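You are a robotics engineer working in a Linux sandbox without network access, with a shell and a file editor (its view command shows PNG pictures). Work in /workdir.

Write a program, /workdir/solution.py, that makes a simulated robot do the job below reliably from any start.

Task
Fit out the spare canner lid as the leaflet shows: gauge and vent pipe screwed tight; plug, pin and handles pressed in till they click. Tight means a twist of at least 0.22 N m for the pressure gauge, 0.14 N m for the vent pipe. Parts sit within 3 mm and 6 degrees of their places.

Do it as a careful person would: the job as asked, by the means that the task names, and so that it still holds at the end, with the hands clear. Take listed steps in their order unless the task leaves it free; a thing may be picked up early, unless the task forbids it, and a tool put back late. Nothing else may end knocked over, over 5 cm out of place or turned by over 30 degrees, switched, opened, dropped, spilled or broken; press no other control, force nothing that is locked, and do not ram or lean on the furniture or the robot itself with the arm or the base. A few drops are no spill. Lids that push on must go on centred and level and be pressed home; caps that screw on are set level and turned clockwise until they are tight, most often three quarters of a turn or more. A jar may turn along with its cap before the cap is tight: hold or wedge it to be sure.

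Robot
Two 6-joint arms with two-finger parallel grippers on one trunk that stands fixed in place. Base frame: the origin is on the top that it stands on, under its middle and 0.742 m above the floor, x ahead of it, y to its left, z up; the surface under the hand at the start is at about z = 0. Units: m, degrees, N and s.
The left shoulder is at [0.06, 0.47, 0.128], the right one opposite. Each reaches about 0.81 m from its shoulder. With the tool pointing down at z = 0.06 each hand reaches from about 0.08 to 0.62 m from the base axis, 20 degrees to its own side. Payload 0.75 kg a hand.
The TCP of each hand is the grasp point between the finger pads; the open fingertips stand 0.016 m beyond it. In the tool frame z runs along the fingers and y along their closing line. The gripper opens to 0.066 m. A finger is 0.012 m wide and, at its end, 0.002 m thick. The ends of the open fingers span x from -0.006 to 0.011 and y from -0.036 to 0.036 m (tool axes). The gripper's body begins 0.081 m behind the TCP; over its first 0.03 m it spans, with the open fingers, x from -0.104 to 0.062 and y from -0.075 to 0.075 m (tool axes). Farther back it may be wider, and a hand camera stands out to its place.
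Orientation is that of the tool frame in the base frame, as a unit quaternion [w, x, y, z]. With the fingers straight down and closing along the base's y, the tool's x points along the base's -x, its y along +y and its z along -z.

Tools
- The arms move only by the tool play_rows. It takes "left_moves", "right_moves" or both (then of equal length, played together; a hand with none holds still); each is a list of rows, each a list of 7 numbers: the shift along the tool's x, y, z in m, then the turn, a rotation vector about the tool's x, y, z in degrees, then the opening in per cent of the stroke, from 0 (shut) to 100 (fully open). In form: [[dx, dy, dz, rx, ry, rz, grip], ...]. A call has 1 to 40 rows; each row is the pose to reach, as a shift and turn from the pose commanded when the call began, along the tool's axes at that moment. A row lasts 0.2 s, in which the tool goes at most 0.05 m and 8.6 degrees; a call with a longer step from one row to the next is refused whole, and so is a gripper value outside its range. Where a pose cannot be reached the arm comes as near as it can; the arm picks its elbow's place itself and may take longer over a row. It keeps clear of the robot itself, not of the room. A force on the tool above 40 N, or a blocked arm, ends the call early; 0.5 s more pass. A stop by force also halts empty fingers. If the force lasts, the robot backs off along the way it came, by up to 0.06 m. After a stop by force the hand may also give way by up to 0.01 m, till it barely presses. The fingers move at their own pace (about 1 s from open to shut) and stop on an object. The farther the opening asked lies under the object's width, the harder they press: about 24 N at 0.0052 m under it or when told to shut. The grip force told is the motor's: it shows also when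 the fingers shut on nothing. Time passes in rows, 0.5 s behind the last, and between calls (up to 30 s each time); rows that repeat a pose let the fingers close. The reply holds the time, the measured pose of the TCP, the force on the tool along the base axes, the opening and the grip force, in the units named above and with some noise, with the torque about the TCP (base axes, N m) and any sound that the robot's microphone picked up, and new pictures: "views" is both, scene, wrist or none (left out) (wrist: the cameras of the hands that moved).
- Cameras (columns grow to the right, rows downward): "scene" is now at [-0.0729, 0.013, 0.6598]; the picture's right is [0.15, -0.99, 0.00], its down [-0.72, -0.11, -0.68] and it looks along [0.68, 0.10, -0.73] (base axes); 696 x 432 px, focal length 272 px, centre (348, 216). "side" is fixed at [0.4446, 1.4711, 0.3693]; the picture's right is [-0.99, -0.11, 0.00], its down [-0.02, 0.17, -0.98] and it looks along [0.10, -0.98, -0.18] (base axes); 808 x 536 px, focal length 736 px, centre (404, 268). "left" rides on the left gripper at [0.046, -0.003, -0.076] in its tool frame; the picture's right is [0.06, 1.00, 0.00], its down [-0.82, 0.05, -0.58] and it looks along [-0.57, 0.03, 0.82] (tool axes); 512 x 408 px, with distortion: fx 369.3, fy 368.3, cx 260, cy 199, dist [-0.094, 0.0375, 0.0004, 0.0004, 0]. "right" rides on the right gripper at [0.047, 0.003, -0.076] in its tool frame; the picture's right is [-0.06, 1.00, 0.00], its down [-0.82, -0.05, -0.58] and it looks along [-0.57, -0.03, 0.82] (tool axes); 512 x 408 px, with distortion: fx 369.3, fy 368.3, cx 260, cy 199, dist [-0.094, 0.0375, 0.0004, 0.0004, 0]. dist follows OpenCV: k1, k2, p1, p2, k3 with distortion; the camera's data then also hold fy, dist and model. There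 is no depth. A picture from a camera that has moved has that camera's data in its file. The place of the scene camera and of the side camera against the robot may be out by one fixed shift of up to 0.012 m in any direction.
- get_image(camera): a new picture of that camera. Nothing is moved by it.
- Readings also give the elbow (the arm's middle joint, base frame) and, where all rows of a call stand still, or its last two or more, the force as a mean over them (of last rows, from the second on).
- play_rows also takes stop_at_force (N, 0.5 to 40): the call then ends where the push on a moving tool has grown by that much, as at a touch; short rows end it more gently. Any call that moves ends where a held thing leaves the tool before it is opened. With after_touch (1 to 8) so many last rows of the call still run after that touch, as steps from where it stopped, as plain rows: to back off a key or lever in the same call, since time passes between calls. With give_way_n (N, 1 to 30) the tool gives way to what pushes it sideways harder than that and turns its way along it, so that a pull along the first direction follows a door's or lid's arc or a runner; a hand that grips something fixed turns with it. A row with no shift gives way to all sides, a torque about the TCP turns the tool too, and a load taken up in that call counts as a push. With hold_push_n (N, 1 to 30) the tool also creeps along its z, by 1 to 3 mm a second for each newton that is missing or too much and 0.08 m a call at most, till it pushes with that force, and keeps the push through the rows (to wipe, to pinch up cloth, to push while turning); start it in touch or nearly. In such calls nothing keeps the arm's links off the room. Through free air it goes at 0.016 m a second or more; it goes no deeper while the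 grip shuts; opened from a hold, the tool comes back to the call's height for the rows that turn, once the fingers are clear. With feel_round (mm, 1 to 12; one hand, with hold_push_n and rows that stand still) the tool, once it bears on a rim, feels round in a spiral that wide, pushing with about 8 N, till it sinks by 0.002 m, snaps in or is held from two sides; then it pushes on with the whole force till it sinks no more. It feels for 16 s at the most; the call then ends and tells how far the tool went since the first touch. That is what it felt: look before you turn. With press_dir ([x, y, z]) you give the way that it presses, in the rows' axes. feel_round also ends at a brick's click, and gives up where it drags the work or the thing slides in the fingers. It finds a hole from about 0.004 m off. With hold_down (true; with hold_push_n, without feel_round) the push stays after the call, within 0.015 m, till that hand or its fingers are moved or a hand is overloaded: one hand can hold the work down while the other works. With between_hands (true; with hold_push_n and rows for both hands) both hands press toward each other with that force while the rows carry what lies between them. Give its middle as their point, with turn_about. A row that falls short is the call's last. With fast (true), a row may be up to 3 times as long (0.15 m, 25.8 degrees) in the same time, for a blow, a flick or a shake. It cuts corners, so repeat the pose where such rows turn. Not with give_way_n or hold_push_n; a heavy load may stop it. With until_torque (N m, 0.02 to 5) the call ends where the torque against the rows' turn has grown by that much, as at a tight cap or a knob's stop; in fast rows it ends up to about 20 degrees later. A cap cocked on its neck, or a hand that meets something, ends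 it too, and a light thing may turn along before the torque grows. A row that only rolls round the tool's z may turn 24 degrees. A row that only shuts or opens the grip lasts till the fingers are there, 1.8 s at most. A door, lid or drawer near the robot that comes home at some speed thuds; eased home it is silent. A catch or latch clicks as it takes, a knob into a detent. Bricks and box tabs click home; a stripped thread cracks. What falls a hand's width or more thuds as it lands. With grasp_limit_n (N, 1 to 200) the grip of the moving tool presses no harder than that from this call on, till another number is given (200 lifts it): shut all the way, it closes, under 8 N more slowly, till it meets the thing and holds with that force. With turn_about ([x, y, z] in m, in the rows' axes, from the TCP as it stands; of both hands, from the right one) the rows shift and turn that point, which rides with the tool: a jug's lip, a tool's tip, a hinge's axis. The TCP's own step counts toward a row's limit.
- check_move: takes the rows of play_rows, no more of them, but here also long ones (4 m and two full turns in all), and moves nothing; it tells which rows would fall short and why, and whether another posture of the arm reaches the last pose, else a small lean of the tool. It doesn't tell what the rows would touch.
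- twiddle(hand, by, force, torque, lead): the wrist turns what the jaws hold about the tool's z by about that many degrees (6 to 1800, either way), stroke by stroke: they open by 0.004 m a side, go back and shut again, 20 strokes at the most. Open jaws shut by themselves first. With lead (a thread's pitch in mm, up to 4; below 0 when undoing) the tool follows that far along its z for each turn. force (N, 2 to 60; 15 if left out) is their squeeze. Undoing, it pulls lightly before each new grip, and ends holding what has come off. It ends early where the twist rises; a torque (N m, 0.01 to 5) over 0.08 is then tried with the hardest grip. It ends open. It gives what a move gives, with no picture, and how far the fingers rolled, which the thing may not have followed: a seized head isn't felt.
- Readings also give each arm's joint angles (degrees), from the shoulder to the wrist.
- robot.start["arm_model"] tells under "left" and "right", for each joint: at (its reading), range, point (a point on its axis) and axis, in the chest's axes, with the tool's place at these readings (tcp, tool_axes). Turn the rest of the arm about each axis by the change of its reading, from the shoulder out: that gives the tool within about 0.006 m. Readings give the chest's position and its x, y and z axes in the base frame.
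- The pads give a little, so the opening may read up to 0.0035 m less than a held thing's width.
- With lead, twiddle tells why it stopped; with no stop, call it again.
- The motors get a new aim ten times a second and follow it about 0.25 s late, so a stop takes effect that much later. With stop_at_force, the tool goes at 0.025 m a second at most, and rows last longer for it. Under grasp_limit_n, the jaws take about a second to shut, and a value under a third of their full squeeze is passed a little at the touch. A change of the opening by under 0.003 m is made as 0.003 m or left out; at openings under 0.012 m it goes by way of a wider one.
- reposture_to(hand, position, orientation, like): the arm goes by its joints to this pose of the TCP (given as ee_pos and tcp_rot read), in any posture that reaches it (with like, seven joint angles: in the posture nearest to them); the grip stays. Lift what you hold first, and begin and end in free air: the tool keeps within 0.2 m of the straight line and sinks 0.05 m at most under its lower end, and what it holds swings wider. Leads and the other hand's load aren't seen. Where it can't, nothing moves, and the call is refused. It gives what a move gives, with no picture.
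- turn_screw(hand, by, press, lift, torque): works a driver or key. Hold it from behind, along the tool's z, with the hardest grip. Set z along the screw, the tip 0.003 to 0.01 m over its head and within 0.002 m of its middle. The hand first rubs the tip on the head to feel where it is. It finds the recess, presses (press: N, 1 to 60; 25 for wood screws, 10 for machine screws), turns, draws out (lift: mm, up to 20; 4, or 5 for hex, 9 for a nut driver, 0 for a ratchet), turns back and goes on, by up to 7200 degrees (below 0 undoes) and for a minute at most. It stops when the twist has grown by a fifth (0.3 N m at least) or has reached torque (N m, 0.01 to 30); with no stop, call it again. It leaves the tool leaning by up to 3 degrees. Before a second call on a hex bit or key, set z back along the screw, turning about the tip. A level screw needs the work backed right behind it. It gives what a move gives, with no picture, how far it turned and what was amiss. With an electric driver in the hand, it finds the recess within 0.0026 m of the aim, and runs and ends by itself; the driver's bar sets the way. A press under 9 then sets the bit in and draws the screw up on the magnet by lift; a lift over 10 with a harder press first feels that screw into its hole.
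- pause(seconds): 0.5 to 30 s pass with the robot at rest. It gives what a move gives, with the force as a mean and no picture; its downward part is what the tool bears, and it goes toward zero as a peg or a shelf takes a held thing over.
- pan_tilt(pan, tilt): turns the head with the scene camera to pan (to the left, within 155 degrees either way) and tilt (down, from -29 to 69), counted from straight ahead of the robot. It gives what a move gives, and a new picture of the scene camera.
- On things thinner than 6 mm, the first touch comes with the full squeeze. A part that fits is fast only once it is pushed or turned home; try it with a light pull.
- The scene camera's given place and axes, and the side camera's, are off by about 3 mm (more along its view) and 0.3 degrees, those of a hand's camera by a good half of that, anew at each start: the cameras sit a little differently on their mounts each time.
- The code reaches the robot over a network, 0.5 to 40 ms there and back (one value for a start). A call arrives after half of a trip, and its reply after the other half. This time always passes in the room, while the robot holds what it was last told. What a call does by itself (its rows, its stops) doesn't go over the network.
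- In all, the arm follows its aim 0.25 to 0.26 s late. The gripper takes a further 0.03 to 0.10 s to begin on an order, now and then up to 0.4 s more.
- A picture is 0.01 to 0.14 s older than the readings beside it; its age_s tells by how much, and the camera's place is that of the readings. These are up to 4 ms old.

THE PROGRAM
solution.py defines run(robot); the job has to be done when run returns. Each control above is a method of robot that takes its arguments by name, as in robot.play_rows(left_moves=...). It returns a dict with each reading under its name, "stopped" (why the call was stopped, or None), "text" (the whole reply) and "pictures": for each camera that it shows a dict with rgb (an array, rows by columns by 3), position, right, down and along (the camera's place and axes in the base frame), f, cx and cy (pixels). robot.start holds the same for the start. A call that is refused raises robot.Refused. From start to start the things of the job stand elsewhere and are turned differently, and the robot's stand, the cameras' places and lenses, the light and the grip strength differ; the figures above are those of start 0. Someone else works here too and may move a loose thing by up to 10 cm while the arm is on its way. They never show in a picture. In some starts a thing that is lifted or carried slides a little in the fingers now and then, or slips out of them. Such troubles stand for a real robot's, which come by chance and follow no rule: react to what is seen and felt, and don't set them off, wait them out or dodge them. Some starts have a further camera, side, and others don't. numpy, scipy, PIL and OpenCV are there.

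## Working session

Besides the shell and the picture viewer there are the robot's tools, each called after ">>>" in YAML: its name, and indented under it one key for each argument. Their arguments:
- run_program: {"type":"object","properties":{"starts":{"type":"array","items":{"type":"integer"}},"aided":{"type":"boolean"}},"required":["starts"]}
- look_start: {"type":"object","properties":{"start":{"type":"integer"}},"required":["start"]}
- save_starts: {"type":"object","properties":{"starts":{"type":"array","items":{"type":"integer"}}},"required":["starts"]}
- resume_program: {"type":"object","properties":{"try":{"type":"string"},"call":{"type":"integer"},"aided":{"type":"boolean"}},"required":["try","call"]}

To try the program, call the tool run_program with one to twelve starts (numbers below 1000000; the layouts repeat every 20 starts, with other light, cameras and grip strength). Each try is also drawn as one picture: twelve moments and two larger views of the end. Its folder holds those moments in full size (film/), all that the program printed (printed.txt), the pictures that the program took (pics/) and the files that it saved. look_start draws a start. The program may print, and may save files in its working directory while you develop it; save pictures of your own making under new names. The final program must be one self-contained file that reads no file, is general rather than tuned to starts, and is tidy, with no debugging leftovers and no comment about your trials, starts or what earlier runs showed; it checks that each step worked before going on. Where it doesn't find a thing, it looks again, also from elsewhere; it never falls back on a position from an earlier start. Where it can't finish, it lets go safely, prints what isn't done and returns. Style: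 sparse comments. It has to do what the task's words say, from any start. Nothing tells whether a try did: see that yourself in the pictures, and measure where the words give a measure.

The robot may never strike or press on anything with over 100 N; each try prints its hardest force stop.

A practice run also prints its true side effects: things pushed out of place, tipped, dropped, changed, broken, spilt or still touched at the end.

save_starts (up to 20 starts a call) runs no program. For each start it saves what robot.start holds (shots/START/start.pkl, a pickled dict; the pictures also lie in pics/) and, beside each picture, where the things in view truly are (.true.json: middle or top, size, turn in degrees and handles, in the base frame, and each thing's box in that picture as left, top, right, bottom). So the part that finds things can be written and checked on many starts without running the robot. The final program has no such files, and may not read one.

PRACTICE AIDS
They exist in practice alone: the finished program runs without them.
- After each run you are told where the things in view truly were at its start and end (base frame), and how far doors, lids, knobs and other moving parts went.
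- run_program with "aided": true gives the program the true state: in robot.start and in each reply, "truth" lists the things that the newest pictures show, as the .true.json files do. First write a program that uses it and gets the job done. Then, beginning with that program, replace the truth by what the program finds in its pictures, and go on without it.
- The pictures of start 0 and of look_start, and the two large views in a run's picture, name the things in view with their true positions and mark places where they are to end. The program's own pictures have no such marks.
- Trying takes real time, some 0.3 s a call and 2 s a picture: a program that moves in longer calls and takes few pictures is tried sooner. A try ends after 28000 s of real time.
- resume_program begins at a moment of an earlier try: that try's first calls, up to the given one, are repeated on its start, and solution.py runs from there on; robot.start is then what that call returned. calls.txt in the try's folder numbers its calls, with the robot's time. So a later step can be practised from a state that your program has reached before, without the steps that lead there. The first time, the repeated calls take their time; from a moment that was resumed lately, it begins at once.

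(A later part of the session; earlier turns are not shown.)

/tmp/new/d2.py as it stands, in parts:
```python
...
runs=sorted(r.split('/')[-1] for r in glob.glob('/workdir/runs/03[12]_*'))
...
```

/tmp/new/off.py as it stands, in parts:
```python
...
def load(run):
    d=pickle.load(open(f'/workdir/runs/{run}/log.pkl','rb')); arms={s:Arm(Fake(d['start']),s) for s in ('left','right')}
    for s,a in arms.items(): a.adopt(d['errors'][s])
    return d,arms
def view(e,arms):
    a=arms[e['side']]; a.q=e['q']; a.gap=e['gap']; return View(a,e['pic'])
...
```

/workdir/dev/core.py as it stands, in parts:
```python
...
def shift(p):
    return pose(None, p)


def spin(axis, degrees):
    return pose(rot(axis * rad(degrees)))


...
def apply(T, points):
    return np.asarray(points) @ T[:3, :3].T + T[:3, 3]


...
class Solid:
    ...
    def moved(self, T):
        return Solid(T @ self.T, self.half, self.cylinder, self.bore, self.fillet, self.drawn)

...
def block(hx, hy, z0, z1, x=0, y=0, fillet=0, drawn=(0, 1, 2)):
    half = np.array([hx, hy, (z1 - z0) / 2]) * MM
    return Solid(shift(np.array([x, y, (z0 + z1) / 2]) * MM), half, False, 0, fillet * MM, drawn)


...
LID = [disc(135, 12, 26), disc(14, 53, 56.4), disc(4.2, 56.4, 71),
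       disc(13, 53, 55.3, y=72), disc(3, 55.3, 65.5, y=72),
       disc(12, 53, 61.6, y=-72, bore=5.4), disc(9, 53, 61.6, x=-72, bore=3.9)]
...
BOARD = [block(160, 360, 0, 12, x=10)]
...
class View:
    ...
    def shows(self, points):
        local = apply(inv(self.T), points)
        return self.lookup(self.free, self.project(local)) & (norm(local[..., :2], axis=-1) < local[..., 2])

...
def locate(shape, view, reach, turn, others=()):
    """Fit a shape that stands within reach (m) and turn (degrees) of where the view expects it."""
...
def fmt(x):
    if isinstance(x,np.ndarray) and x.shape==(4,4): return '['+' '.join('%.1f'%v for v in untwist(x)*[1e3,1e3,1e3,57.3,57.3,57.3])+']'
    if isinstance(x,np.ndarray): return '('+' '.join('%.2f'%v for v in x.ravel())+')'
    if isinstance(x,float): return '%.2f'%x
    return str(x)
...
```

```bash
cd /workdir; sed -n 1,260p src/f_job.py
```

```text
# ---------------------------------------------------------------- the job

class Wrench:
    """A hand that stands over a part on its stud and turns it, stroke by stroke, with the last joint."""

    def __init__(self, job, arm, part):
        self.arm, self.part, kind = arm, part, part.kind
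        grasp = part.grasp = Grasp(kind, len(kind.grips) - 1, 0, 0, 4.5 if kind.round else 13)
        grasp.opening = grasp.width + 9 * MM if kind.round else STROKE
        postures = [q for q in (arm.joints(part.T @ alike @ grasp.T) for alike in kind.alike) if q is not None]
        if not postures:
            raise Trouble('out of reach')
        self.posture, self.square, planner = postures[0][:5], deg(postures[0][5]), Planner(job, arm, part)
        runs = itertools.groupby(range(-168, 169, 4), lambda roll: planner.room([self.over(roll)], grasp.opening) > 3.5 * MM)
        window = max((list(run) for free, run in runs if free), key=len, default=[])
        if len(window) < (5 if kind.round else 55):
            raise Trouble('no room to turn it')
        self.low, self.high = window[0], window[-1]
        say('window', self.low, self.high)  #D
        arm.fingers(grasp.opening)
        job.go(arm, arm.joints(self.over(self.first_roll(), 0.042), margin=0))
        arm.slide(self.over(self.first_roll(), 0.022), step=0.006)

    def over(self, roll, height=0.0):
        return shift(Z * height) @ self.arm.tool(np.r_[self.posture, rad(roll)])

    def first_roll(self):
        return self.low + (0 if self.part.kind.round else (self.square - self.low) % 180)

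    def take_hold(self, roll):
        arm, grasp = self.arm, self.part.grasp
        if abs(deg(arm.q[5]) - roll) > 3 or not arm.opening:
            arm.fingers(grasp.opening)
            if not self.part.kind.round:
                arm.slide(self.over(deg(arm.q[5]), 0.022), step=0.008)
            arm.roll(roll, 20)
        if (arm.tool() - self.over(roll))[2, 3] > 4 * MM:
            arm.slide(self.over(roll), step=0.004)
        arm.settle(self.over(roll), within=(0.8, 0.8, 1), tilt=2, tries=5)
        arm.fingers(0)
        self.square = deg(arm.q[5])
        if not grasp.fits(arm.gap):
            raise Trouble('missed')

    def turned(self):
        by = deg(self.arm.q[5]) - self.square
        self.part.T, self.square = self.part.T @ spin(Z, -by), self.square + by
        return by

    def turn_back(self, degrees):
        """Backwards the thread doesn't take: this sets the heading from which its whole turns count."""
        while degrees > 1.5:
            self.take_hold(self.high - (self.high - self.square) % 180)
            self.arm.roll(max(self.square - degrees, self.low), 10)
            degrees += self.turned()
            say('  back', degrees, truth_of(self.arm, self.part, self.part.T))  #D

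    def tighten(self):
        arm, needed = self.arm, self.part.kind.torque
        total, wanted = 0, needed + 0.32
        for _ in range(50):
            if not arm.holds() or self.square > self.high - 15:
                self.take_hold(self.first_roll())
            stopped = arm.roll(self.high, 7, may_stop=True, until_torque=0.28)
            most = arm.torque
            for _ in range(8 * stopped):
                if most > wanted or arm.aim[5] > rad(self.high + 2):
                    break
                arm.play([arm.aim + ROLL * rad(2)] * 2)
                most = max(most, arm.torque)
                say('    step', deg(arm.q[5]), arm.torque)  #D
            total += self.turned()
            self.part.caught = self.part.caught or total > 120
            say('  stroke', total, arm.tool()[:3, 3] * 1e3, most, arm.gap * 1e3)  #D
            if most > wanted:
                return
            if stopped and total > 700 or total > 1300:
                wanted = max(wanted - 0.04, needed + 0.15)
        raise Trouble('it does not get tight')


class Job:
    def __init__(self, robot):
        self.faults = Trouble, robot.Refused
        self.arms = {side: Arm(robot, side) for side in ('left', 'right')}
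        self.lid = np.eye(4)
        self.weight = Part(WEIGHT, 'left', (0, 72, 73.2))
        self.parts = [Part(WASHER, 'right', (0, 0, 56.4), holder=(100, -310, 22)),
                      Part(GAUGE, 'right', (0, 0, 60.4)),
                      Part(VENT, 'left', (0, 72, 55.3), holder=(110, 235, 32)),
                      self.weight,
                      Part(RING, 'left', (0, 72, 77.3), holder=(25, 235, 23.5)),
                      Part(RING, 'left', (0, 72, 84.3), holder=(25, 320, 23.5)),
                      Part(PLUG, 'right', (0, -72, 54.4)),
                      Part(PIN, 'right', (-72, 0, 54.3)),
                      Part(HANDLE, 'left', (0, 160.4, 28.2)),
                      Part(HANDLE, 'right', (0, -160.4, 28.2))]

    # the scene, and getting about in it

    def other(self, arm):
        return self.arms['right' if arm.side == 'left' else 'left']

    def clicks(self):
        return sum(arm.clicks for arm in self.arms.values())

    def known(self, without=None):
        solids = BOARD + HOLDERS + placed(LID, self.lid) + [s for arm in self.arms.values() for s in stand_solids(arm)]
        return solids + [solid for part in self.parts if part is not without for solid in part.solids()]

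    def scene(self, arm, without=None):
        """Everything that this arm has to keep clear of."""
        return self.known(without) + LEAFLET + arm_solids(self.other(arm))

    def seat(self, part):
        seat = self.lid @ part.seat
        if part.kind is RING:
            seat[:2, 3] = self.weight.middle()[:2]
        return seat

    def go(self, arm, q, held=None):
        load = np.zeros((0, 3)) if held is None else apply(held.in_hand, held.kind.hull[::3])
        stops = None if q is None else Planner(self, arm, held).route(q, load)
        if stops is None:
            raise Trouble('no free way')
        arm.swing(*stops)

    def park(self, arm):
        if np.abs(arm.q - arm.parking).max() > rad(4):
            self.go(arm, arm.parking)

    def use(self, side):
        self.park(self.other(self.arms[side]))
        return self.arms[side]

    def use_nearer(self, part):
        part.side = min(self.arms, key=lambda side: norm(self.arms[side].base[:3, 3] - part.middle()))
        return self.use(part.side)

    # looking

    def calibrate(self, arm):
        g = arm.sign
        plan = [((0, 0.04 * g, 0.04), -60 * g, -5, 0.33), ((0, 0.06 * g, 0.04), -10 * g, -15, 0.25),
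                ((0, 0.16 * g, 0.03), 10 * g, 10, 0.24), ((0, 0.06 * g, 0.04), -75 * g, 25, 0.24),
                ((0, 0.07 * g, 0.04), -120 * g, -15, 0.23), ((0, 0.14 * g, 0.03), -170 * g, 0, 0.25)]
        for point, yaw, pitch, distance in plan * 2:
            q = arm.joints(arm.aimed_at(np.array(point), yaw, pitch, distance if arm.sightings else 0.33))
            if q is None or len(arm.sightings) == len(plan):
                continue
            arm.swing(q)
            view = arm.look()
            if not arm.sightings:
                arm.sight, (arm.finger_info, arm.finger_pull) = view, view.mount_from_fingers()
            fit = locate(LID, view, *((0.02, 3) if arm.sightings else (0.13, 12)))
            note_view('cal', view, quality=fit.quality)  #D
            if fit.quality > 0.42:
                arm.calibrate(view, fit)
        arm.swing(arm.parking)
        if len(arm.sightings) < 3:
            raise Trouble('cannot find the lid')

    def recognise(self, part, views, spot, expected=None):
        """The best fit of a part near a spot; its quality counts colour and support too."""
        kind, known = part.kind, self.known(part)
        twins = [other.middle() for other in self.parts if other.kind is kind and other is not part and other.T is not None]
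        guesses = [expected] if expected is not None else search(kind, views, spot, known)
        if kind is HANDLE and expected is None:
            guesses += [T @ shift(2 * kind.middle) @ spin(X, 180) for T in guesses[:3]]
        reaches = (10, 8, 6, 4, 3, 2, 2) if kind.radius > 0.03 else (6, 4, 3, 2, 2)
        fits = [Fit(kind.shape, T, views, spread(8, 15), reaches, known, slop=1) for T in guesses]
        for fit in fits:
            fit.T = tidy(kind, fit.T)
            fit.quality = merit(kind, fit, views, known) * all(norm(apply(fit.T, kind.middle) - twin) > 4 * MM for twin in twins)
        return max(fits, key=lambda fit: fit.quality)

    def survey(self, side, wanted):
        """Look over one side from above; every loose part there gets leads to where it may lie."""
        arm = self.use(side)

        def area(step):
            more = 0.05 if arm.surveys else 0
            spots = np.array([(x, y * arm.sign, 0.02 if np.hypot(x, y) > 0.125 else 0.06)
                              for x in np.arange(-0.225 - more, 0.255 + more, step) for y in np.arange(0.015 - more, 0.47 + more, step)])
            clear = np.min([solid.distance(spots) for solid in LEAFLET + stand_solids(arm)], 0) > 0.015
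            return spots[clear & (np.hypot(*spots.T[:2]) > (0 if more else 0.145))]

        views, spots = [], area(0.004)
        for q in Planner(self, arm).overviews(area(0.03), (0, 30, 15, 45)[arm.surveys % 4]):
            stops = Planner(self, arm).route(q)
            if stops:
                arm.swing(*stops)
                arm.fingers(STROKE)
                views.append(arm.look())
                note_view('survey', views[-1])  #D
        arm.surveys += 1
        loose = [part for part in self.parts if part is wanted or part.side == side and not part.placed]
        for part in loose:
            part.leads, part.T = part.holder if part.T is None else [part.middle()], None
        for part in sorted(loose, key=lambda part: (CLEAREST_FIRST.index(part.kind), part is wanted)):
            self.sight(part, views, spots)

    def sight(self, part, views, spots):
        kind, fits = part.kind, []
        marked = [solid for solid in self.known() if solid.half[0] < 0.08 or solid.T[2, 3] < 0.01 and solid.cylinder]
        for spot in part.leads + blobs(kind, views, marked, spots, 3 + 2 * (kind not in (PLUG, PIN))):
            near = [view for view in views if view.shows(spot)]
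            near.sort(key=lambda view: norm(view.T[:3, 3] - spot) - view.shows(spot + kind.hull[::5] - kind.middle).mean())
            fits += [self.recognise(part, near[:3], spot)] if near else []
            if len(near) > 1 and fits[-1].quality > 0.7:
                break
        fits = sorted((fit for fit in fits if fit.quality > 0.38), key=lambda fit: -fit.quality)[:3]
        part.T, part.leads = fits[0].T if fits else None, [apply(fit.T, kind.middle) for fit in fits]
        say('sight', kind.name, np.array([fit.quality for fit in fits]), part.T is not None and part.middle() * 1e3)  #D

    def look_round(self, arm, spot, radius):
        views = []
        for stops in itertools.islice(Planner(self, arm).viewpoints(spot, radius), 3):
            arm.swing(*stops)
            arm.fingers(STROKE)
            views.append(arm.look())
            note_view('round', views[-1], point=spot)  #D
        return views

    def track_lid(self, views):
        fitted = [part for part in self.parts if part.done]
        hiding = [solid for part in self.parts for solid in part.solids()]
        fit = Fit(LID, self.lid, views, spread((3, 3, 0.02), (0.01, 0.01, 1)), (8, 6, 4, 3, 2), hiding, slop=0.05, spacing=5)
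        say('lid', fit.quality, fit.count, fit.T)  #D
        if fit.quality > 0.35 and fit.count > 150:
            for part in fitted:
                part.T = fit.T @ inv(self.lid) @ part.T
            self.lid = fit.T

    def examine(self, part, spot):
        """Look at a spot closely from three sides; tells whether the part is there."""
        if abs(spot[1]) > 0.19:
            part.side = 'left' if spot[1] > 0 else 'right'
        views = self.look_round(self.use(part.side), spot, part.kind.radius)
        if not views:
            return False
        fits = []
        if part.placed:
            self.track_lid(views)
            fits.append(self.recognise(part, views, spot, part.T))
        if not fits or fits[0].quality < 0.55:
            fits.append(self.recognise(part, views, spot))
        fit = max(fits, key=lambda fit: fit.quality)
        note('fit', T=fit.T, kind=part.kind.name, n=len(views))  #D
        say('examine', part.kind.name, len(views), np.array([f.quality for f in fits]), apply(fit.T, part.kind.middle) * 1e3, truth_of(self.arms[part.side], part, fit.T))  #D
        if fit.quality < 0.4:
            part.T, part.placed = None, False
            return False
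        part.T, part.views = fit.T, views
        for other in self.parts:
            if other is not part and other.T is not None and not other.done and norm(other.middle() - spot) < 0.04 + other.kind.radius:
                fit = self.recognise(other, views, other.middle())
                other.T = fit.T if fit.quality > 0.4 else None
        return True
```

```bash
cd /workdir; sed -n 260,520p src/f_job.py; cat dev/off.py dev/lf.py dev/mkres.sh dev/res.py dev/v4.py dev/tr.py dev/d4.py dev/p2.py
```

```text
    def find(self, part):
        """Find a part exactly: where it was last seen, else by looking over the table again."""
        own, far = part.side, self.other(self.arms[part.side]).side
        part.leads = ([] if part.T is None else [part.middle()]) + part.leads[1:]
        for side in (None, own, own, far, own, far):
            if side:
                self.survey(side, part)
            while part.leads:
                if self.examine(part, part.leads.pop(0)):
                    part.leads = []
                    return
        raise Lost('cannot find the ' + part.kind.name)

    def seated(self, part):
        off = inv(self.seat(part)) @ part.T
        say('off', off, angle(off[:3, 2], Z)) if part.placed else 0  #D
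        mm, degrees = (2.5, 5) if part.kind is WEIGHT else (3.8, 8)
        return (norm(off[:2, 3]) < mm * MM and -4 * MM < off[2, 3] < part.kind.drop + 3.2 * MM
                and angle(off[:3, 2], Z) < degrees and (part.kind is not HANDLE or abs(off[1, 0]) < 0.12))

    # handling

    def pick(self, part, grasp):
        arm, kind = self.arms[part.side], part.kind
        arm.fingers(grasp.opening)
        self.go(arm, arm.joints(part.T @ grasp.T @ shift(-Z * 0.045)))
        view, known = arm.look(), self.known(part)
        alone = Fit(kind.shape, part.T, [view], spread(1.5, 2), (8, 6, 4, 3, 2), known)
        both = Fit(kind.shape, part.T, part.views + [view] * 2, spread(3, 5), others=known, slop=1.5)
        note_view('pre', view, T=alone.T, kind=kind.name)  #D
        say('pre', alone.quality, alone.count, both.quality, inv(part.T) @ alone.T, inv(part.T) @ both.T)  #D
        if alone.count > 30 and (alone.quality < 0.3 or norm(apply(alone.T, kind.middle) - part.middle()) > 5 * MM):
            raise Trouble('it has moved')
        part.T, part.grasp = both.T, grasp
        at = part.T @ grasp.T
        arm.slide(at @ shift(-Z * 0.012), step=0.008)
        arm.settle(at @ shift(-Z * 0.012), grasp.pad, within=(1.2, 1.2, 2), tilt=1.5, tries=4)
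        arm.slide(at, step=0.003)
        arm.settle(at, grasp.pad, within=(0.7, 0.7, 0.7), tries=6)
        part.taken_at, part.clicks = arm.tool(), self.clicks()
        part.tried.append(grasp.key)
        say('at', inv(at) @ arm.tool())  #D
        if norm(apply(part.taken_at, grasp.pad) - apply(at, grasp.pad)) > 3 * MM:
            raise Trouble('something is in the way')
        arm.fingers(0)
        say('grip', inv(at) @ arm.tool(), arm.gap * 1e3, grasp.width * 1e3, arm.reply[arm.side + '_grip_force'])  #D
        if not grasp.fits(arm.gap):
            raise Trouble('missed')
        part.in_hand, part.T, part.placed = inv(part.taken_at) @ part.T, None, False
        arm.slide(shift(Z * 0.035) @ arm.tool(), step=0.005)
        self.check_hold(part)

    def check_hold(self, part):
        """See how the part sits in the fingers now. The pads keep it centred and square to them."""
        arm, grasp = self.arms[part.side], part.grasp
        view = arm.look()
        if not grasp.fits(arm.gap):
            raise Trouble('it slipped')
        held = part.in_hand @ grasp.frame
        held = shift(-Y * held[1, 3]) @ held @ pose(rot(rotvec(turn_onto(Y, held[1, :3])) * grasp.squared))
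        shape, guess = placed(part.kind.shape, inv(grasp.frame)), arm.tool() @ held
        prior = spread((1.5, 0.3, 1.5), np.where(grasp.squared, 0.2, 3))
        ray = np.r_[unit(apply(inv(guess), view.T[:3, 3])), 0, 0, 0]

        def fitted(reach, x=0, z=0, pitch=0, depth=1.0):
            fit = Fit(shape, guess @ shift(np.array([x, 0, z]) * MM) @ spin(Y, pitch), [view],
                      prior + np.outer(ray, ray) / (depth * MM) ** 2, (reach, min(reach, 6), 4, 3, 2))
            change = untwist(inv(guess) @ fit.T)
            return fit.quality - 8 * norm(change[:3]) - 12 * abs(change @ ray) - 0.2 * norm(change[3:]), fit

        fits = [fitted(reach, depth=depth) for reach in (4, 8, 16) for depth in (0.1, 1)]
        if max(fits, key=by_cost)[0] < 0.6:
            fits += [fitted(12, pitch=pitch) for pitch in (-24, -12, 12, 24)]
            fits += [fitted(12, x, z) for x, z in itertools.product((-5, 0, 5), repeat=2)]
        fit = max(fits, key=by_cost)[1]
        note('guess', held=held, frame=grasp.frame, squared=grasp.squared)  #D
        part.in_hand = inv(arm.tool()) @ (fit.T if fit.quality > 0.25 else guess) @ inv(grasp.frame)
        note_view('held', view, T=arm.tool() @ part.in_hand, kind=part.kind.name)  #D
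        say('held', fit.quality, fit.count, inv(guess) @ fit.T, arm.gap * 1e3, truth_of(arm, part, arm.tool() @ part.in_hand))  #D
        return view

    def hover(self, part, places):
        """Bring a held part over the handiest of the places; returns that place and the view of it."""
        arm = self.arms[part.side]
        for _ in range(4):
            grasp = copy.copy(part.grasp)
            grasp.T = inv(part.in_hand)
            place = Planner(self, arm, part).best_place(places, grasp, needed=-1.5 * MM)[1]
            if place is None:
                break
            self.go(arm, arm.joints(shift(Z * (part.kind.entry + 0.02)) @ place @ grasp.T), part)
            view = self.check_hold(part)
            change = untwist(grasp.T @ part.in_hand)
            if norm(change[:3]) < 4 * MM and norm(change[3:]) < rad(5):
                return place, view
        raise Trouble('it sits badly in the fingers')

    def lower(self, part, target, gate):
        """Let a held part down, lined up exactly as it passes the gate; returns how high it stays."""
        arm, entry, tip = self.arms[part.side], part.kind.entry, part.in_hand[:3, 3]

        def at(height):
            return shift(Z * height) @ target @ inv(part.in_hand)

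        def height():
            return (arm.tool() @ part.in_hand - target)[2, 3]

        stages = [(entry + 4 * MM, 0.8)]
        if gate:
            stages += [(gate + 4 * MM, 0.6), (gate + 1.5 * MM, 0.45)][int(gate >= entry):]
        for h, within in stages:
            arm.slide(at(h), step=0.004)
            arm.settle(at(h), tip, within=(within, within, 0.9), tries=8)
            say('  settled', inv(target) @ arm.tool() @ part.in_hand)  #D
        for h in np.linspace(h, -1.5 * MM, 2 + int(h / 0.003))[1:]:
            arm.slide(at(h), step=0.002, touching=True)
            say('  to', h * 1e3, inv(target) @ arm.tool() @ part.in_hand)  #D
            if height() > h + 3.8 * MM:
                break
        arm.relax()
        if height() > max(gate - 3 * MM, 3 * MM) and gate and part.kind is not RING:
            arm.push(8, feel_round=5)
            arm.push(1)
            say('  felt', inv(target) @ arm.tool() @ part.in_hand)  #D
        return height()

    def put(self, part, places, on_lid):
        arm, kind = self.arms[part.side], part.kind
        gate = on_lid * kind.entry
        if on_lid and kind is RING:
            gate = (self.weight.T - places[0])[2, 3] + WEIGHT_SHOULDER
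        for attempt in range(5):
            target, view = self.hover(part, places)
            if on_lid:
                assembly = placed(LID, self.lid) + [solid for other in self.parts if other.done for solid in other.solids()]
                fit = Fit(assembly, np.eye(4), [view], spread(0.5, 0.15), others=placed(kind.shape, arm.tool() @ part.in_hand))
                aside = (apply(fit.T, target[:3, 3]) - target[:3, 3]) * (fit.quality > 0.4 and fit.count > 60)
                say('aside', fit.quality, fit.count, (apply(fit.T, target[:3, 3]) - target[:3, 3]) * 1e3)  #D
                target = shift(aside * [1, 1, 0] + apply(spin(Z, 100 * attempt), X) * 1.3 * MM * (attempt > 0)) @ target
            if self.lower(part, target, gate) < (3 if on_lid else 6) * MM:
                part.T, part.in_hand, part.placed = arm.tool() @ part.in_hand, None, on_lid
                return self.withdraw(arm, part.grasp.opening)
            arm.slide(shift(Z * (kind.entry + 0.02)) @ target @ inv(part.in_hand), step=0.004)
        raise Trouble('it does not go on')

    def withdraw(self, arm, opening):
        arm.fingers(opening)
        for way in (-arm.tool()[:3, 2], Z):
            T = shift(way * 0.04) @ arm.tool()
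            if arm.joints(T, margin=1) is not None:
                return arm.slide(T, step=0.006)

    def recover(self, part):
        """After a mishap: put back what the hand still holds, let go and back off."""
        arm = self.arms[part.side]
        arm.relax()
        if part.in_hand is not None and arm.holds():
            arm.slide(shift(Z * 0.02) @ arm.tool(), step=0.005)
            self.go(arm, arm.joints(shift(Z * 0.035) @ part.taken_at), part)
            arm.slide(shift(Z * MM) @ part.taken_at, step=0.003)
            arm.relax()
            part.T = arm.tool() @ part.in_hand
        part.in_hand = None
        if Planner(self, arm).room([arm.tool()], STROKE) < 0.02:
            self.withdraw(arm, max(arm.opening, part.grasp.opening if part.grasp else 0))

    def press(self, part):
        """Press a part home with the shut fingers, harder and harder until it clicks."""
        arm = self.use_nearer(part)
        planner, top = Planner(self, arm, part), apply(part.T, 2 * part.kind.middle)
        tools = [shift(top) @ facing(yaw) @ shift(-FINGERTIP) for yaw in range(0, 360, 20)]
        costs = [(planner.strain([T, shift(Z * 0.03) @ T]), T) for T in tools if planner.room([T], 0) > 4 * MM]
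        at = min((option for option in costs if option[0] is not None), key=by_cost, default=(0, None))[1]
        if at is None:
            raise Trouble('no room to press it')
        arm.fingers(0)
        self.go(arm, arm.joints(shift(Z * 0.03) @ at))
        arm.slide(shift(Z * 3 * MM) @ at, step=0.006)
        arm.settle(shift(Z * 3 * MM) @ at, FINGERTIP, within=(0.8, 0.8, 1.5), tilt=2, tries=6)
        for force in (10, 17, 24, 30, 30):
            arm.push(force)
            say('  push', force, inv(at) @ arm.tool(), arm.force)  #D
            part.caught = self.clicks() > part.clicks
            if part.caught:
                break
        arm.push(1)
        self.withdraw(arm, 0)
        if not part.caught:
            raise Trouble('it does not click')

    def screw(self, part):
        """Turn a part that stands on its stud until it is tight."""
        arm, seat = self.use_nearer(part), self.seat(part)
        heading = yaw_of(inv(seat) @ part.T)
        if part.kind is GAUGE and not part.caught:
            side = dial_side(part.T, part.views)
            if abs(side) < 0.25:
                raise Trouble('cannot see the dial')
            heading += 180 * (side > 0)
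        part.T = seat @ spin(Z, heading)
        wrench = Wrench(self, arm, part)
        if part.kind is GAUGE and not part.caught:
            wrench.turn_back((GAUGE_HEADING + GAUGE_WIND_UP - heading) % 360)
        wrench.tighten()
        self.withdraw(arm, part.grasp.opening)

    def fit_out(self, part):
        """Look at the part and do what it needs next, until it is fitted."""
        trouble = None
        for _ in range(12):
            try:
                if trouble:
                    self.recover(part)
                    trouble = None
                if not part.caught:
                    self.find(part)
                if part.caught or self.seated(part):
                    part.placed = True
                    if part.kind.finish:
                        getattr(self, part.kind.finish)(part)
                    part.done, part.views = True, []
                    return
                seats = [shift(Z * part.kind.drop) @ self.seat(part) @ spin(Z, a) for a in range(0, 360, 180 if part.kind is HANDLE else 15)]
                grasp, places = Planner(self, self.use(part.side), part).plan(seats)
                self.pick(part, grasp)
                self.put(part, places, places is seats)
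            except self.faults as fault:
                trouble = fault
                say('TROUBLE', part.kind.name, fault)  #D
        if trouble:
            self.recover(part)
        raise Lost(f'could not fit the {part.kind.name}: {trouble or "it does not stay in its place"}')

    def run(self):
        for arm in self.arms.values():
            arm.swing(arm.parking)
        for arm in self.arms.values():
            self.calibrate(arm)
        for part in self.parts:
            mark(self, 'before %d' % self.parts.index(part))  #D
            self.fit_out(part)
import sys,pickle,glob,time; sys.path.insert(0,'/workdir/dev')
from core import *
np.set_printoptions(suppress=True,linewidth=220,precision=4)
class Fake:
    Refused=KeyError
    def __init__(s,start): s.start=start
def _may(a,q):
    P=apply(frames(q)[-1],hand_points(.04)[0]); return disc(100,-140,-55).distance(P).min()>.015
Arm.may_go=_may
def load(run):
    d=pickle.load(open(f'/workdir/runs/{run}/log.pkl','rb')); arms={s:Arm(Fake(d['start']),s) for s in ('left','right')}
    for s,a in arms.items(): a.adopt(d['errors'][s])
    return d,arms
def view(e,arms):
    a=arms[e['side']]; a.q=e['q']; a.gap=e['gap']; return View(a,e['pic'])
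def show(x): return (np.array(x)*[1e3,1e3,1e3,57.3,57.3,57.3]).round(1)
def overlay(v,items,sc=2,crop=None,flip=True,sp=3):
    im=cv2.resize(v.rgb[...,::-1],None,fx=sc,fy=sc,interpolation=cv2.INTER_CUBIC)
    for k,(shape,T) in enumerate(items):
        _,uv,_,_,seen=v.sample(shape,T,sp)
        for u in uv[seen]: cv2.circle(im,tuple(((u+.5)*sc*8-4).round().astype(int)),5,[(0,255,0),(255,0,255),(255,255,0),(0,0,255)][k%4],-1,cv2.LINE_AA,3)
    if crop is not None:
        (u,w),h=crop; h=int(h*sc); u=int(np.clip(u,0,511)*sc); w=int(np.clip(w,0,407)*sc); im=cv2.copyMakeBorder(im,h,h,h,h,0)[w:w+2*h,u:u+2*h]
    return im[::-1,::-1].copy() if flip else im
def sheet(ims,cols,out='/workdir/view/a.png'):
    h=max(i.shape[0] for i in ims); w=max(i.shape[1] for i in ims); rows=(len(ims)+cols-1)//cols
    M=np.zeros((rows*h,cols*w,3),np.uint8)
    for k,i in enumerate(ims): M[k//cols*h:k//cols*h+i.shape[0],k%cols*w:k%cols*w+i.shape[1]]=i
    cv2.imwrite(out,M)
def label(im,t): cv2.putText(im,t,(3,12),0,0.42,(0,255,0),1); return im
def state(run,name):
    d=pickle.load(open(f'/workdir/runs/{run}/log.pkl','rb')); job=thaw(Fake(d['start']),run,name); return d,job
def worst(pl,q,gap,load=np.zeros((0,3))):
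    pts,mg=hand_points(gap); pts=np.vstack([pts,load]); mg=np.r_[mg,np.zeros(len(load))]; P=apply(pl.arm.tool(q),pts); L=limb_points(pl.arm,q)
    a=min(((s.distance(P)-mg).min(),k,(s.distance(P)-mg).argmin()) for k,s in enumerate(pl.scene)); b=min(((s.distance(L)-.045).min(),k) for k,s in enumerate(pl.scene))
    return 'hand %.1f pt %s solid %s %s | limb %.1f %s'%(a[0]*1e3,fmt(pts[a[2]]*1e3),fmt(pl.scene[a[1]].T[:3,3]*1e3),fmt(pl.scene[a[1]].half*1e3),b[0]*1e3,fmt(pl.scene[b[1]].T[:3,3]*1e3))
def run(robot):
    robot=Counting(robot); job=Job(robot); a=job.arms['left']
    for b in job.arms.values(): b.swing(b.parking)
    job.calibrate(a)
    for k,(p,dist) in enumerate((((.27,.22,.13),.32),((.24,.1,.06),.19),((.24,.22,.06),.19),((.28,.12,.13),.19),((.3,.22,.19),.2))):
        for yaw,pitch in itertools.product((-10,-25,0),(25,15,5)):
            T=a.aimed_at(np.array(p),yaw,pitch,dist); q=a.joints(T)
            if q is not None and Planner(job,a).room([T],STROKE)>.01:
                job.go(a,q); v=a.look(); cv2.imwrite(f'leaf{k}.png',v.rgb[...,::-1]); break
#!/bin/bash
# mkres.sh run k [order]
cd /workdir; (echo "RUN='$1'; NAME='before $2'; ORDER=[$3]"; cat dev/res.py) > /tmp/res.py; dev/mk.sh /tmp/res.py; grep "MARK before $2" runs/$1/printed.txt
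def run(robot):
    robot=Counting(robot); job=thaw(robot,RUN,NAME); start=pickle.load(open(f'/workdir/runs/{RUN}/log.pkl','rb'))['start']
    try:
        for k in ORDER or range(int(NAME.split()[1]),10):
            mark(job,'before %d'%k); job.fit_out(job.parts[k])
        [job.park(a) for a in job.arms.values()]; say('ALL DONE')
    except (Lost,Trouble) as e: say('GAVE UP',e)
    finally: save_log(job.arms,start)
from off import *
d,arms=load(sys.argv[1]); tags=sys.argv[2].split(','); sc=float(sys.argv[3]); cols=int(sys.argv[4]); h=int(sys.argv[5]) if len(sys.argv)>5 else 0
K={k.name:k for k in (WASHER,RING,VENT,WEIGHT,PLUG,PIN,HANDLE,GAUGE)}
ims=[]
for k,e in enumerate(d['log']):
    if 'pic' in e and (e['tag'] in tags or str(k) in tags or tags==['all']):
        arms[e['side']].adopt(e['errors']); v=view(e,arms); items=[]; crop=None
        if 'T' in e and 'kind' in e:
            items=[(K[e['kind']].shape,e['T'])]
            if h: crop=(v.pixels(apply(e['T'],K[e['kind']].middle)),h)
        elif 'point' in e and h: crop=(v.pixels(e['point']),h)
        elif h: crop=((256,204),h)
        ims.append(label(overlay(v,items,sc,crop,sp=5),'%d %s %s %.1f'%(k,e['tag'],e['side'],e['gap']*1e3)))
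sheet(ims,cols); print([(k,e['tag']) for k,e in enumerate(d['log']) if 'pic' in e])
from off import *
d=pickle.load(open(f'/workdir/runs/{sys.argv[1]}/log.pkl','rb')); last={}
for e in d['trace']:
    p=last.get(e['side'],e); last[e['side']]=e
    if int(sys.argv[2])<=e['call']<=int(sys.argv[3]):
        f=lambda v,k=2:' '.join('%6.*f'%(k,x) for x in v)
        print(e['call'],e['side'][0],'n%2d'%e['n'],'daim',f(deg(e['a1']-e['a0'])),'|dq',f(deg(e['q']-p['q'])),'|lead',f(deg(e['a1']-e['q']+sag(e['q']))),'|p',f(e['tool'][:3,3]*1e3,1),'F',f(e['F'],1),'%.1f'%(e['gap']*1e3),' '.join(e['o']))
from off import *
import core
from d2 import truth_at,runs
core.say=lambda *a:0
for run in runs[int(sys.argv[1])::2]:
    d,arms=load(run); lid=np.array([t['centre'] for t in d['start']['truth'] if t['name']=='spare canner lid'][0])*[1,1,0]
    job=Job(Fake(d['start'])); job.arms=arms; line=run[4:];t0=time.time()
    for side in ('left','right'):
        es=[e for e in d['log'] if e['tag']=='survey' and e['side']==side]; vs=[view(e,arms) for e in es]; a=arms[side]
        spots=np.array([(x,y*a.sign,.02) for x in np.arange(-.225,.255,.004) for y in np.arange(.015,.47,.004)])
        spots=spots[(np.min([s.distance(spots) for s in LEAFLET+stand_solids(a)],0)>.015)&(np.hypot(*spots.T[:2])>.145)]
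        for p in sorted([p for p in job.parts if p.side==side],key=lambda p:CLEAREST_FIRST.index(p.kind)):
            p.leads=p.holder; job.sight(p,vs,spots); ts=np.array(truth_at(es,NAMES[p.kind.name],side))-lid
            es_=[norm(ts-l,axis=1).min()*1e3 for l in p.leads]
            line+=' |%s '%p.kind.name[:2]+','.join('%.0f'%e for e in es_)
    print(line,'%.0fs'%(time.time()-t0),flush=True)
from off import *
import core
from d2 import runs
OUT={**pickle.load(open('/tmp/close0.pkl','rb')),**pickle.load(open('/tmp/close1.pkl','rb'))}
def setup(n,k):
    run=[r for r in runs if int(r[9:])==n][0]
    d,arms=load(run); job=Job(Fake(d['start'])); job.arms=arms
    for a in arms.values(): a.q=a.parking
    for i,p in enumerate(job.parts):
        if (run,i) in OUT:
            p.T=OUT[run,i][0]
            if p.kind is HANDLE and p.T[2,2]<-.5: p.T=p.T@shift(2*p.kind.middle)@spin(X,180)
            p.T=tidy(p.kind,p.T)
        else: p.T=shift(p.holder[0]-p.kind.middle)
        if i<k: p.T=job.seat(p)@spin(Z,-90*(p.kind is GAUGE)); p.done=p.placed=True
    p=job.parts[k]; seats=[shift(Z*p.kind.drop)@job.seat(p)@spin(Z,y) for y in range(0,360,180 if p.kind is HANDLE else 15)]
    return d,job,p,arms[p.side],seats
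if __name__=='__main__':
  for n,k in ((32,7),(22,7)):
    d,job,p,a,seats=setup(n,k); g,places=Planner(job,a,p).plan(seats); pl=Planner(job,a,p); c,place=pl.best_place(places,g)
    a.q=a.joints(shift(Z*.035)@p.T@g.T); a.gap=g.width; goal=a.joints(shift(Z*(p.kind.entry+.02))@place@g.T); load_=apply(inv(g.T),p.kind.hull[::3])
    print(deg(a.q),deg(goal),pl.route(goal,load_) is not None)
    for qq in np.linspace(a.q,goal,6): print(worst(pl,qq,a.gap,load_))
  for n,k in ((25,2),(27,2),(33,1),(39,1),(35,9),(21,9)):
    d,job,p,a,seats=setup(n,k); pl=Planner(job,a,p); picks=pl.picks(p.T); print(n,p.kind.name,fmt(p.T),'base',fmt(a.base),len(picks))
    ok=[(g.key,round(c,1)) for c,g in picks if pl.pick_cost(p.T,g)<9]; print(' ok',len(ok),ok[:12])
    rs=sorted(((pl.room([p.T@g.T],g.opening),i) for i,(c,g) in enumerate(picks)),reverse=True)[:4]
    for r,i in rs: print('  ',picks[i][1].key,worst(pl,a.joints(p.T@picks[i][1].T),picks[i][1].opening))
```

```bash
cd /workdir; cat dev/d2.py | head -20; cat > dev/lf2.py <<'E'
from off import *
import core
from d2 import runs
PANEL=[block(1.5,210,0,304,x=1.5).moved(shift((0.19,0.22,0.002))@spin(Y,30))]
for run in runs[int(sys.argv[1])::2]:
    d,arms=load(run); tr={t['name']:t for t in d['start']['truth']}; lid=np.array(tr['spare canner lid']['centre'])*[1,1,0]
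    lf=[t for e in d['log'] if e.get('truth') for t in e['truth'] if 'leaf' in t['name']][0]
    Tt=shift((np.array(lf['centre'])-lid)*[1,1,0])@spin(Z,(lf['yaw']+90)%180-90)@shift((-.2865,-.22,0))
    corner=np.array([.19,.01,0]); line=run[4:]+' '+fmt(apply(Tt,corner)*1e3)
    for e in d['log']:
        if e['tag']=='cal':
            v=view(e,arms); edge=np.linspace(corner,corner+[.06,0,.1],10)
            sh=np.mean([v.shows(edge+Y*dy).mean() for dy in (-.04,0,.04)])
            if sh>.5:
                f=locate(PANEL,v,.048,3,LID+BOARD)
                line+=' |%s %.2f q%.2f n%d %s'%(e['side'][0],sh,f.quality,f.count,' '.join('%.0f'%x for x in (apply(f.T,corner)-apply(Tt,corner))*1e3))
    print(line,flush=True)
E
cd dev; (python3 lf2.py 0 > /tmp/l0 & python3 lf2.py 1 > /tmp/l1; wait); cat /tmp/l0 /tmp/l1
```

```text
from off import *
PAINT={PLUG:lambda red,yellow,light: yellow<-.05, PIN:lambda red,yellow,light:(red>.28)&(yellow<.1),
 HANDLE:lambda red,yellow,light:(light<.75)&(yellow<.12)}
def painted(v,kind):
    r,g,b=v.smooth.transpose(2,0,1); total=r+g+b+30
    return PAINT[kind]((r-g)/total,(g-b)/total,total/np.median(total[v.free])) if kind in PAINT else v.free
def silhouette(v,solids,grow=5):
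    mask=np.zeros(v.free.shape,np.uint8)
    for s in solids:
        P=apply(inv(v.T),hull([s],.02)); P=P[(P[:,2]>.03)&(norm(P[:,:2],axis=1)<1.3*P[:,2])]
        if len(P)>2:
            h=cv2.convexHull(v.project(P).round().astype(np.int32)); cv2.fillConvexPoly(mask,h,1); cv2.polylines(mask,[h],True,1,grow)
    return mask>0
def strong(v):
    if 'strong' not in v.maps:
        gx,gy=(v.contrast(cv2.Sobel(v.smooth,-1,*dd)/8,v.mean) for dd in((1,0),(0,1)))
        xx,yy,xy=(gx*gx).sum(2),(gy*gy).sum(2),(gx*gy).sum(2); out=[]
        for a in np.arange(8)*np.pi/8:
            e=np.cos(a)**2*xx+np.sin(2*a)*xy+np.sin(a)**2*yy
            out.append((e/(e+6*(xx+yy-e)+.08**2))**2)
start21 (79.35 322.82 0.00) |l 0.73 q0.89 n51 119 -304 2 |r 0.73 q0.89 n178 126 -297 -9
start23 (70.00 316.50 0.00) |l 0.97 q0.93 n99 121 -312 -9 |r 0.70 q0.88 n145 123 -298 -13 |r 0.53 q0.91 n92 117 -305 1
start26 (499.28 103.85 0.00)
start28 (81.00 333.50 0.00)
start30 (76.35 309.82 0.00) |l 0.73 q0.87 n39 119 -305 3
start32 (77.00 355.50 0.00)
start34 (74.76 288.11 0.00) |l 0.73 q0.92 n76 120 -299 9 |r 0.67 q0.92 n128 133 -296 -10
start36 (492.50 86.23 0.00) |l 0.80 q0.92 n82 -308 -104 4 |r 0.87 q0.91 n161 -301 -100 -7
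start38 (70.00 316.50 0.00) |l 0.90 q0.94 n95 108 -303 13 |r 0.80 q0.87 n188 121 -301 -8
start40 (495.28 104.85 0.00) |l 0.53 q0.86 n35 -305 -109 1
start22 (83.00 300.50 0.00) |l 0.83 q0.92 n76 103 -296 22 |r 0.53 q0.91 n106 117 -304 -1
start25 (77.00 278.50 0.00) |r 0.97 q0.88 n122 122 -300 -7
start27 (72.00 328.50 0.00)
start29 (70.00 316.50 0.00) |l 0.80 q0.92 n78 115 -307 1 |r 1.00 q0.88 n187 120 -301 -7
start31 (70.00 316.50 0.00)
start33 (78.00 279.50 0.00) |r 0.60 q0.92 n82 117 -303 -1
start35 (83.00 312.50 0.00) |r 0.73 q0.90 n116 131 -300 -11
start37 (73.35 280.82 0.00)
start39 (81.00 332.50 0.00)
start44 (70.00 316.50 0.00) |l 0.67 q0.88 n48 107 -303 13 |r 0.70 q0.86 n149 123 -301 -9
```

```bash
cd /workdir; sed -i "s/(lf\['yaw'\]+90)%180-90/lf['yaw']%180-90/; s/if e\['tag'\]=='cal':/if e['tag'] in ('cal','survey'):/" dev/lf2.py; cd dev; (python3 lf2.py 0 > /tmp/l0 & python3 lf2.py 1 > /tmp/l1; wait); cat /tmp/l0 /tmp/l1
```

```text
start21 (198.18 18.35 0.00) |l 0.73 q0.89 n51 -0 -0 2 |r 0.73 q0.89 n178 7 8 -9
start23 (183.50 10.00 0.00) |l 0.97 q0.93 n99 7 -5 -9 |r 0.70 q0.88 n145 10 8 -13 |r 0.53 q0.91 n92 3 1 1 |r 0.90 q0.83 n90 -0 3 -6
start26 (190.85 -4.28 0.00)
start28 (194.50 27.00 0.00) |r 1.00 q0.83 n240 2 1 1
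start30 (195.18 5.35 0.00) |l 0.73 q0.87 n39 1 -0 3
start32 (190.50 49.00 0.00)
start34 (198.89 -14.24 0.00) |l 0.73 q0.92 n76 -4 4 9 |r 0.67 q0.92 n128 9 6 -10
start36 (182.23 -16.50 0.00) |l 0.80 q0.92 n82 3 -1 4 |r 0.87 q0.91 n161 9 3 -7
start38 (183.50 10.00 0.00) |l 0.90 q0.94 n95 -5 4 13 |r 0.80 q0.87 n188 8 6 -8 |r 1.00 q0.76 n183 8 14 -10
start40 (186.85 -3.28 0.00) |l 0.53 q0.86 n35 4 -1 1
start22 (196.50 -6.00 0.00) |l 0.83 q0.92 n76 -11 10 22 |r 0.53 q0.91 n106 4 2 -1 |r 0.90 q0.66 n88 2 4 -8
start25 (190.50 -28.00 0.00) |r 0.97 q0.88 n122 9 6 -7
start27 (185.50 22.00 0.00)
start29 (183.50 10.00 0.00) |l 0.80 q0.92 n78 2 -1 1 |r 1.00 q0.88 n187 7 5 -7
start31 (183.50 10.00 0.00) |r 0.53 q0.66 n56 4 6 -14
start33 (191.50 -27.00 0.00) |r 0.60 q0.92 n82 4 3 -1 |r 1.00 q0.63 n252 6 12 -14
start35 (196.50 6.00 0.00) |r 0.73 q0.90 n116 17 6 -11
start37 (192.18 -23.65 0.00)
start39 (194.50 26.00 0.00)
start44 (183.50 10.00 0.00) |l 0.67 q0.88 n48 -6 4 13 |r 0.70 q0.86 n149 10 6 -9
```

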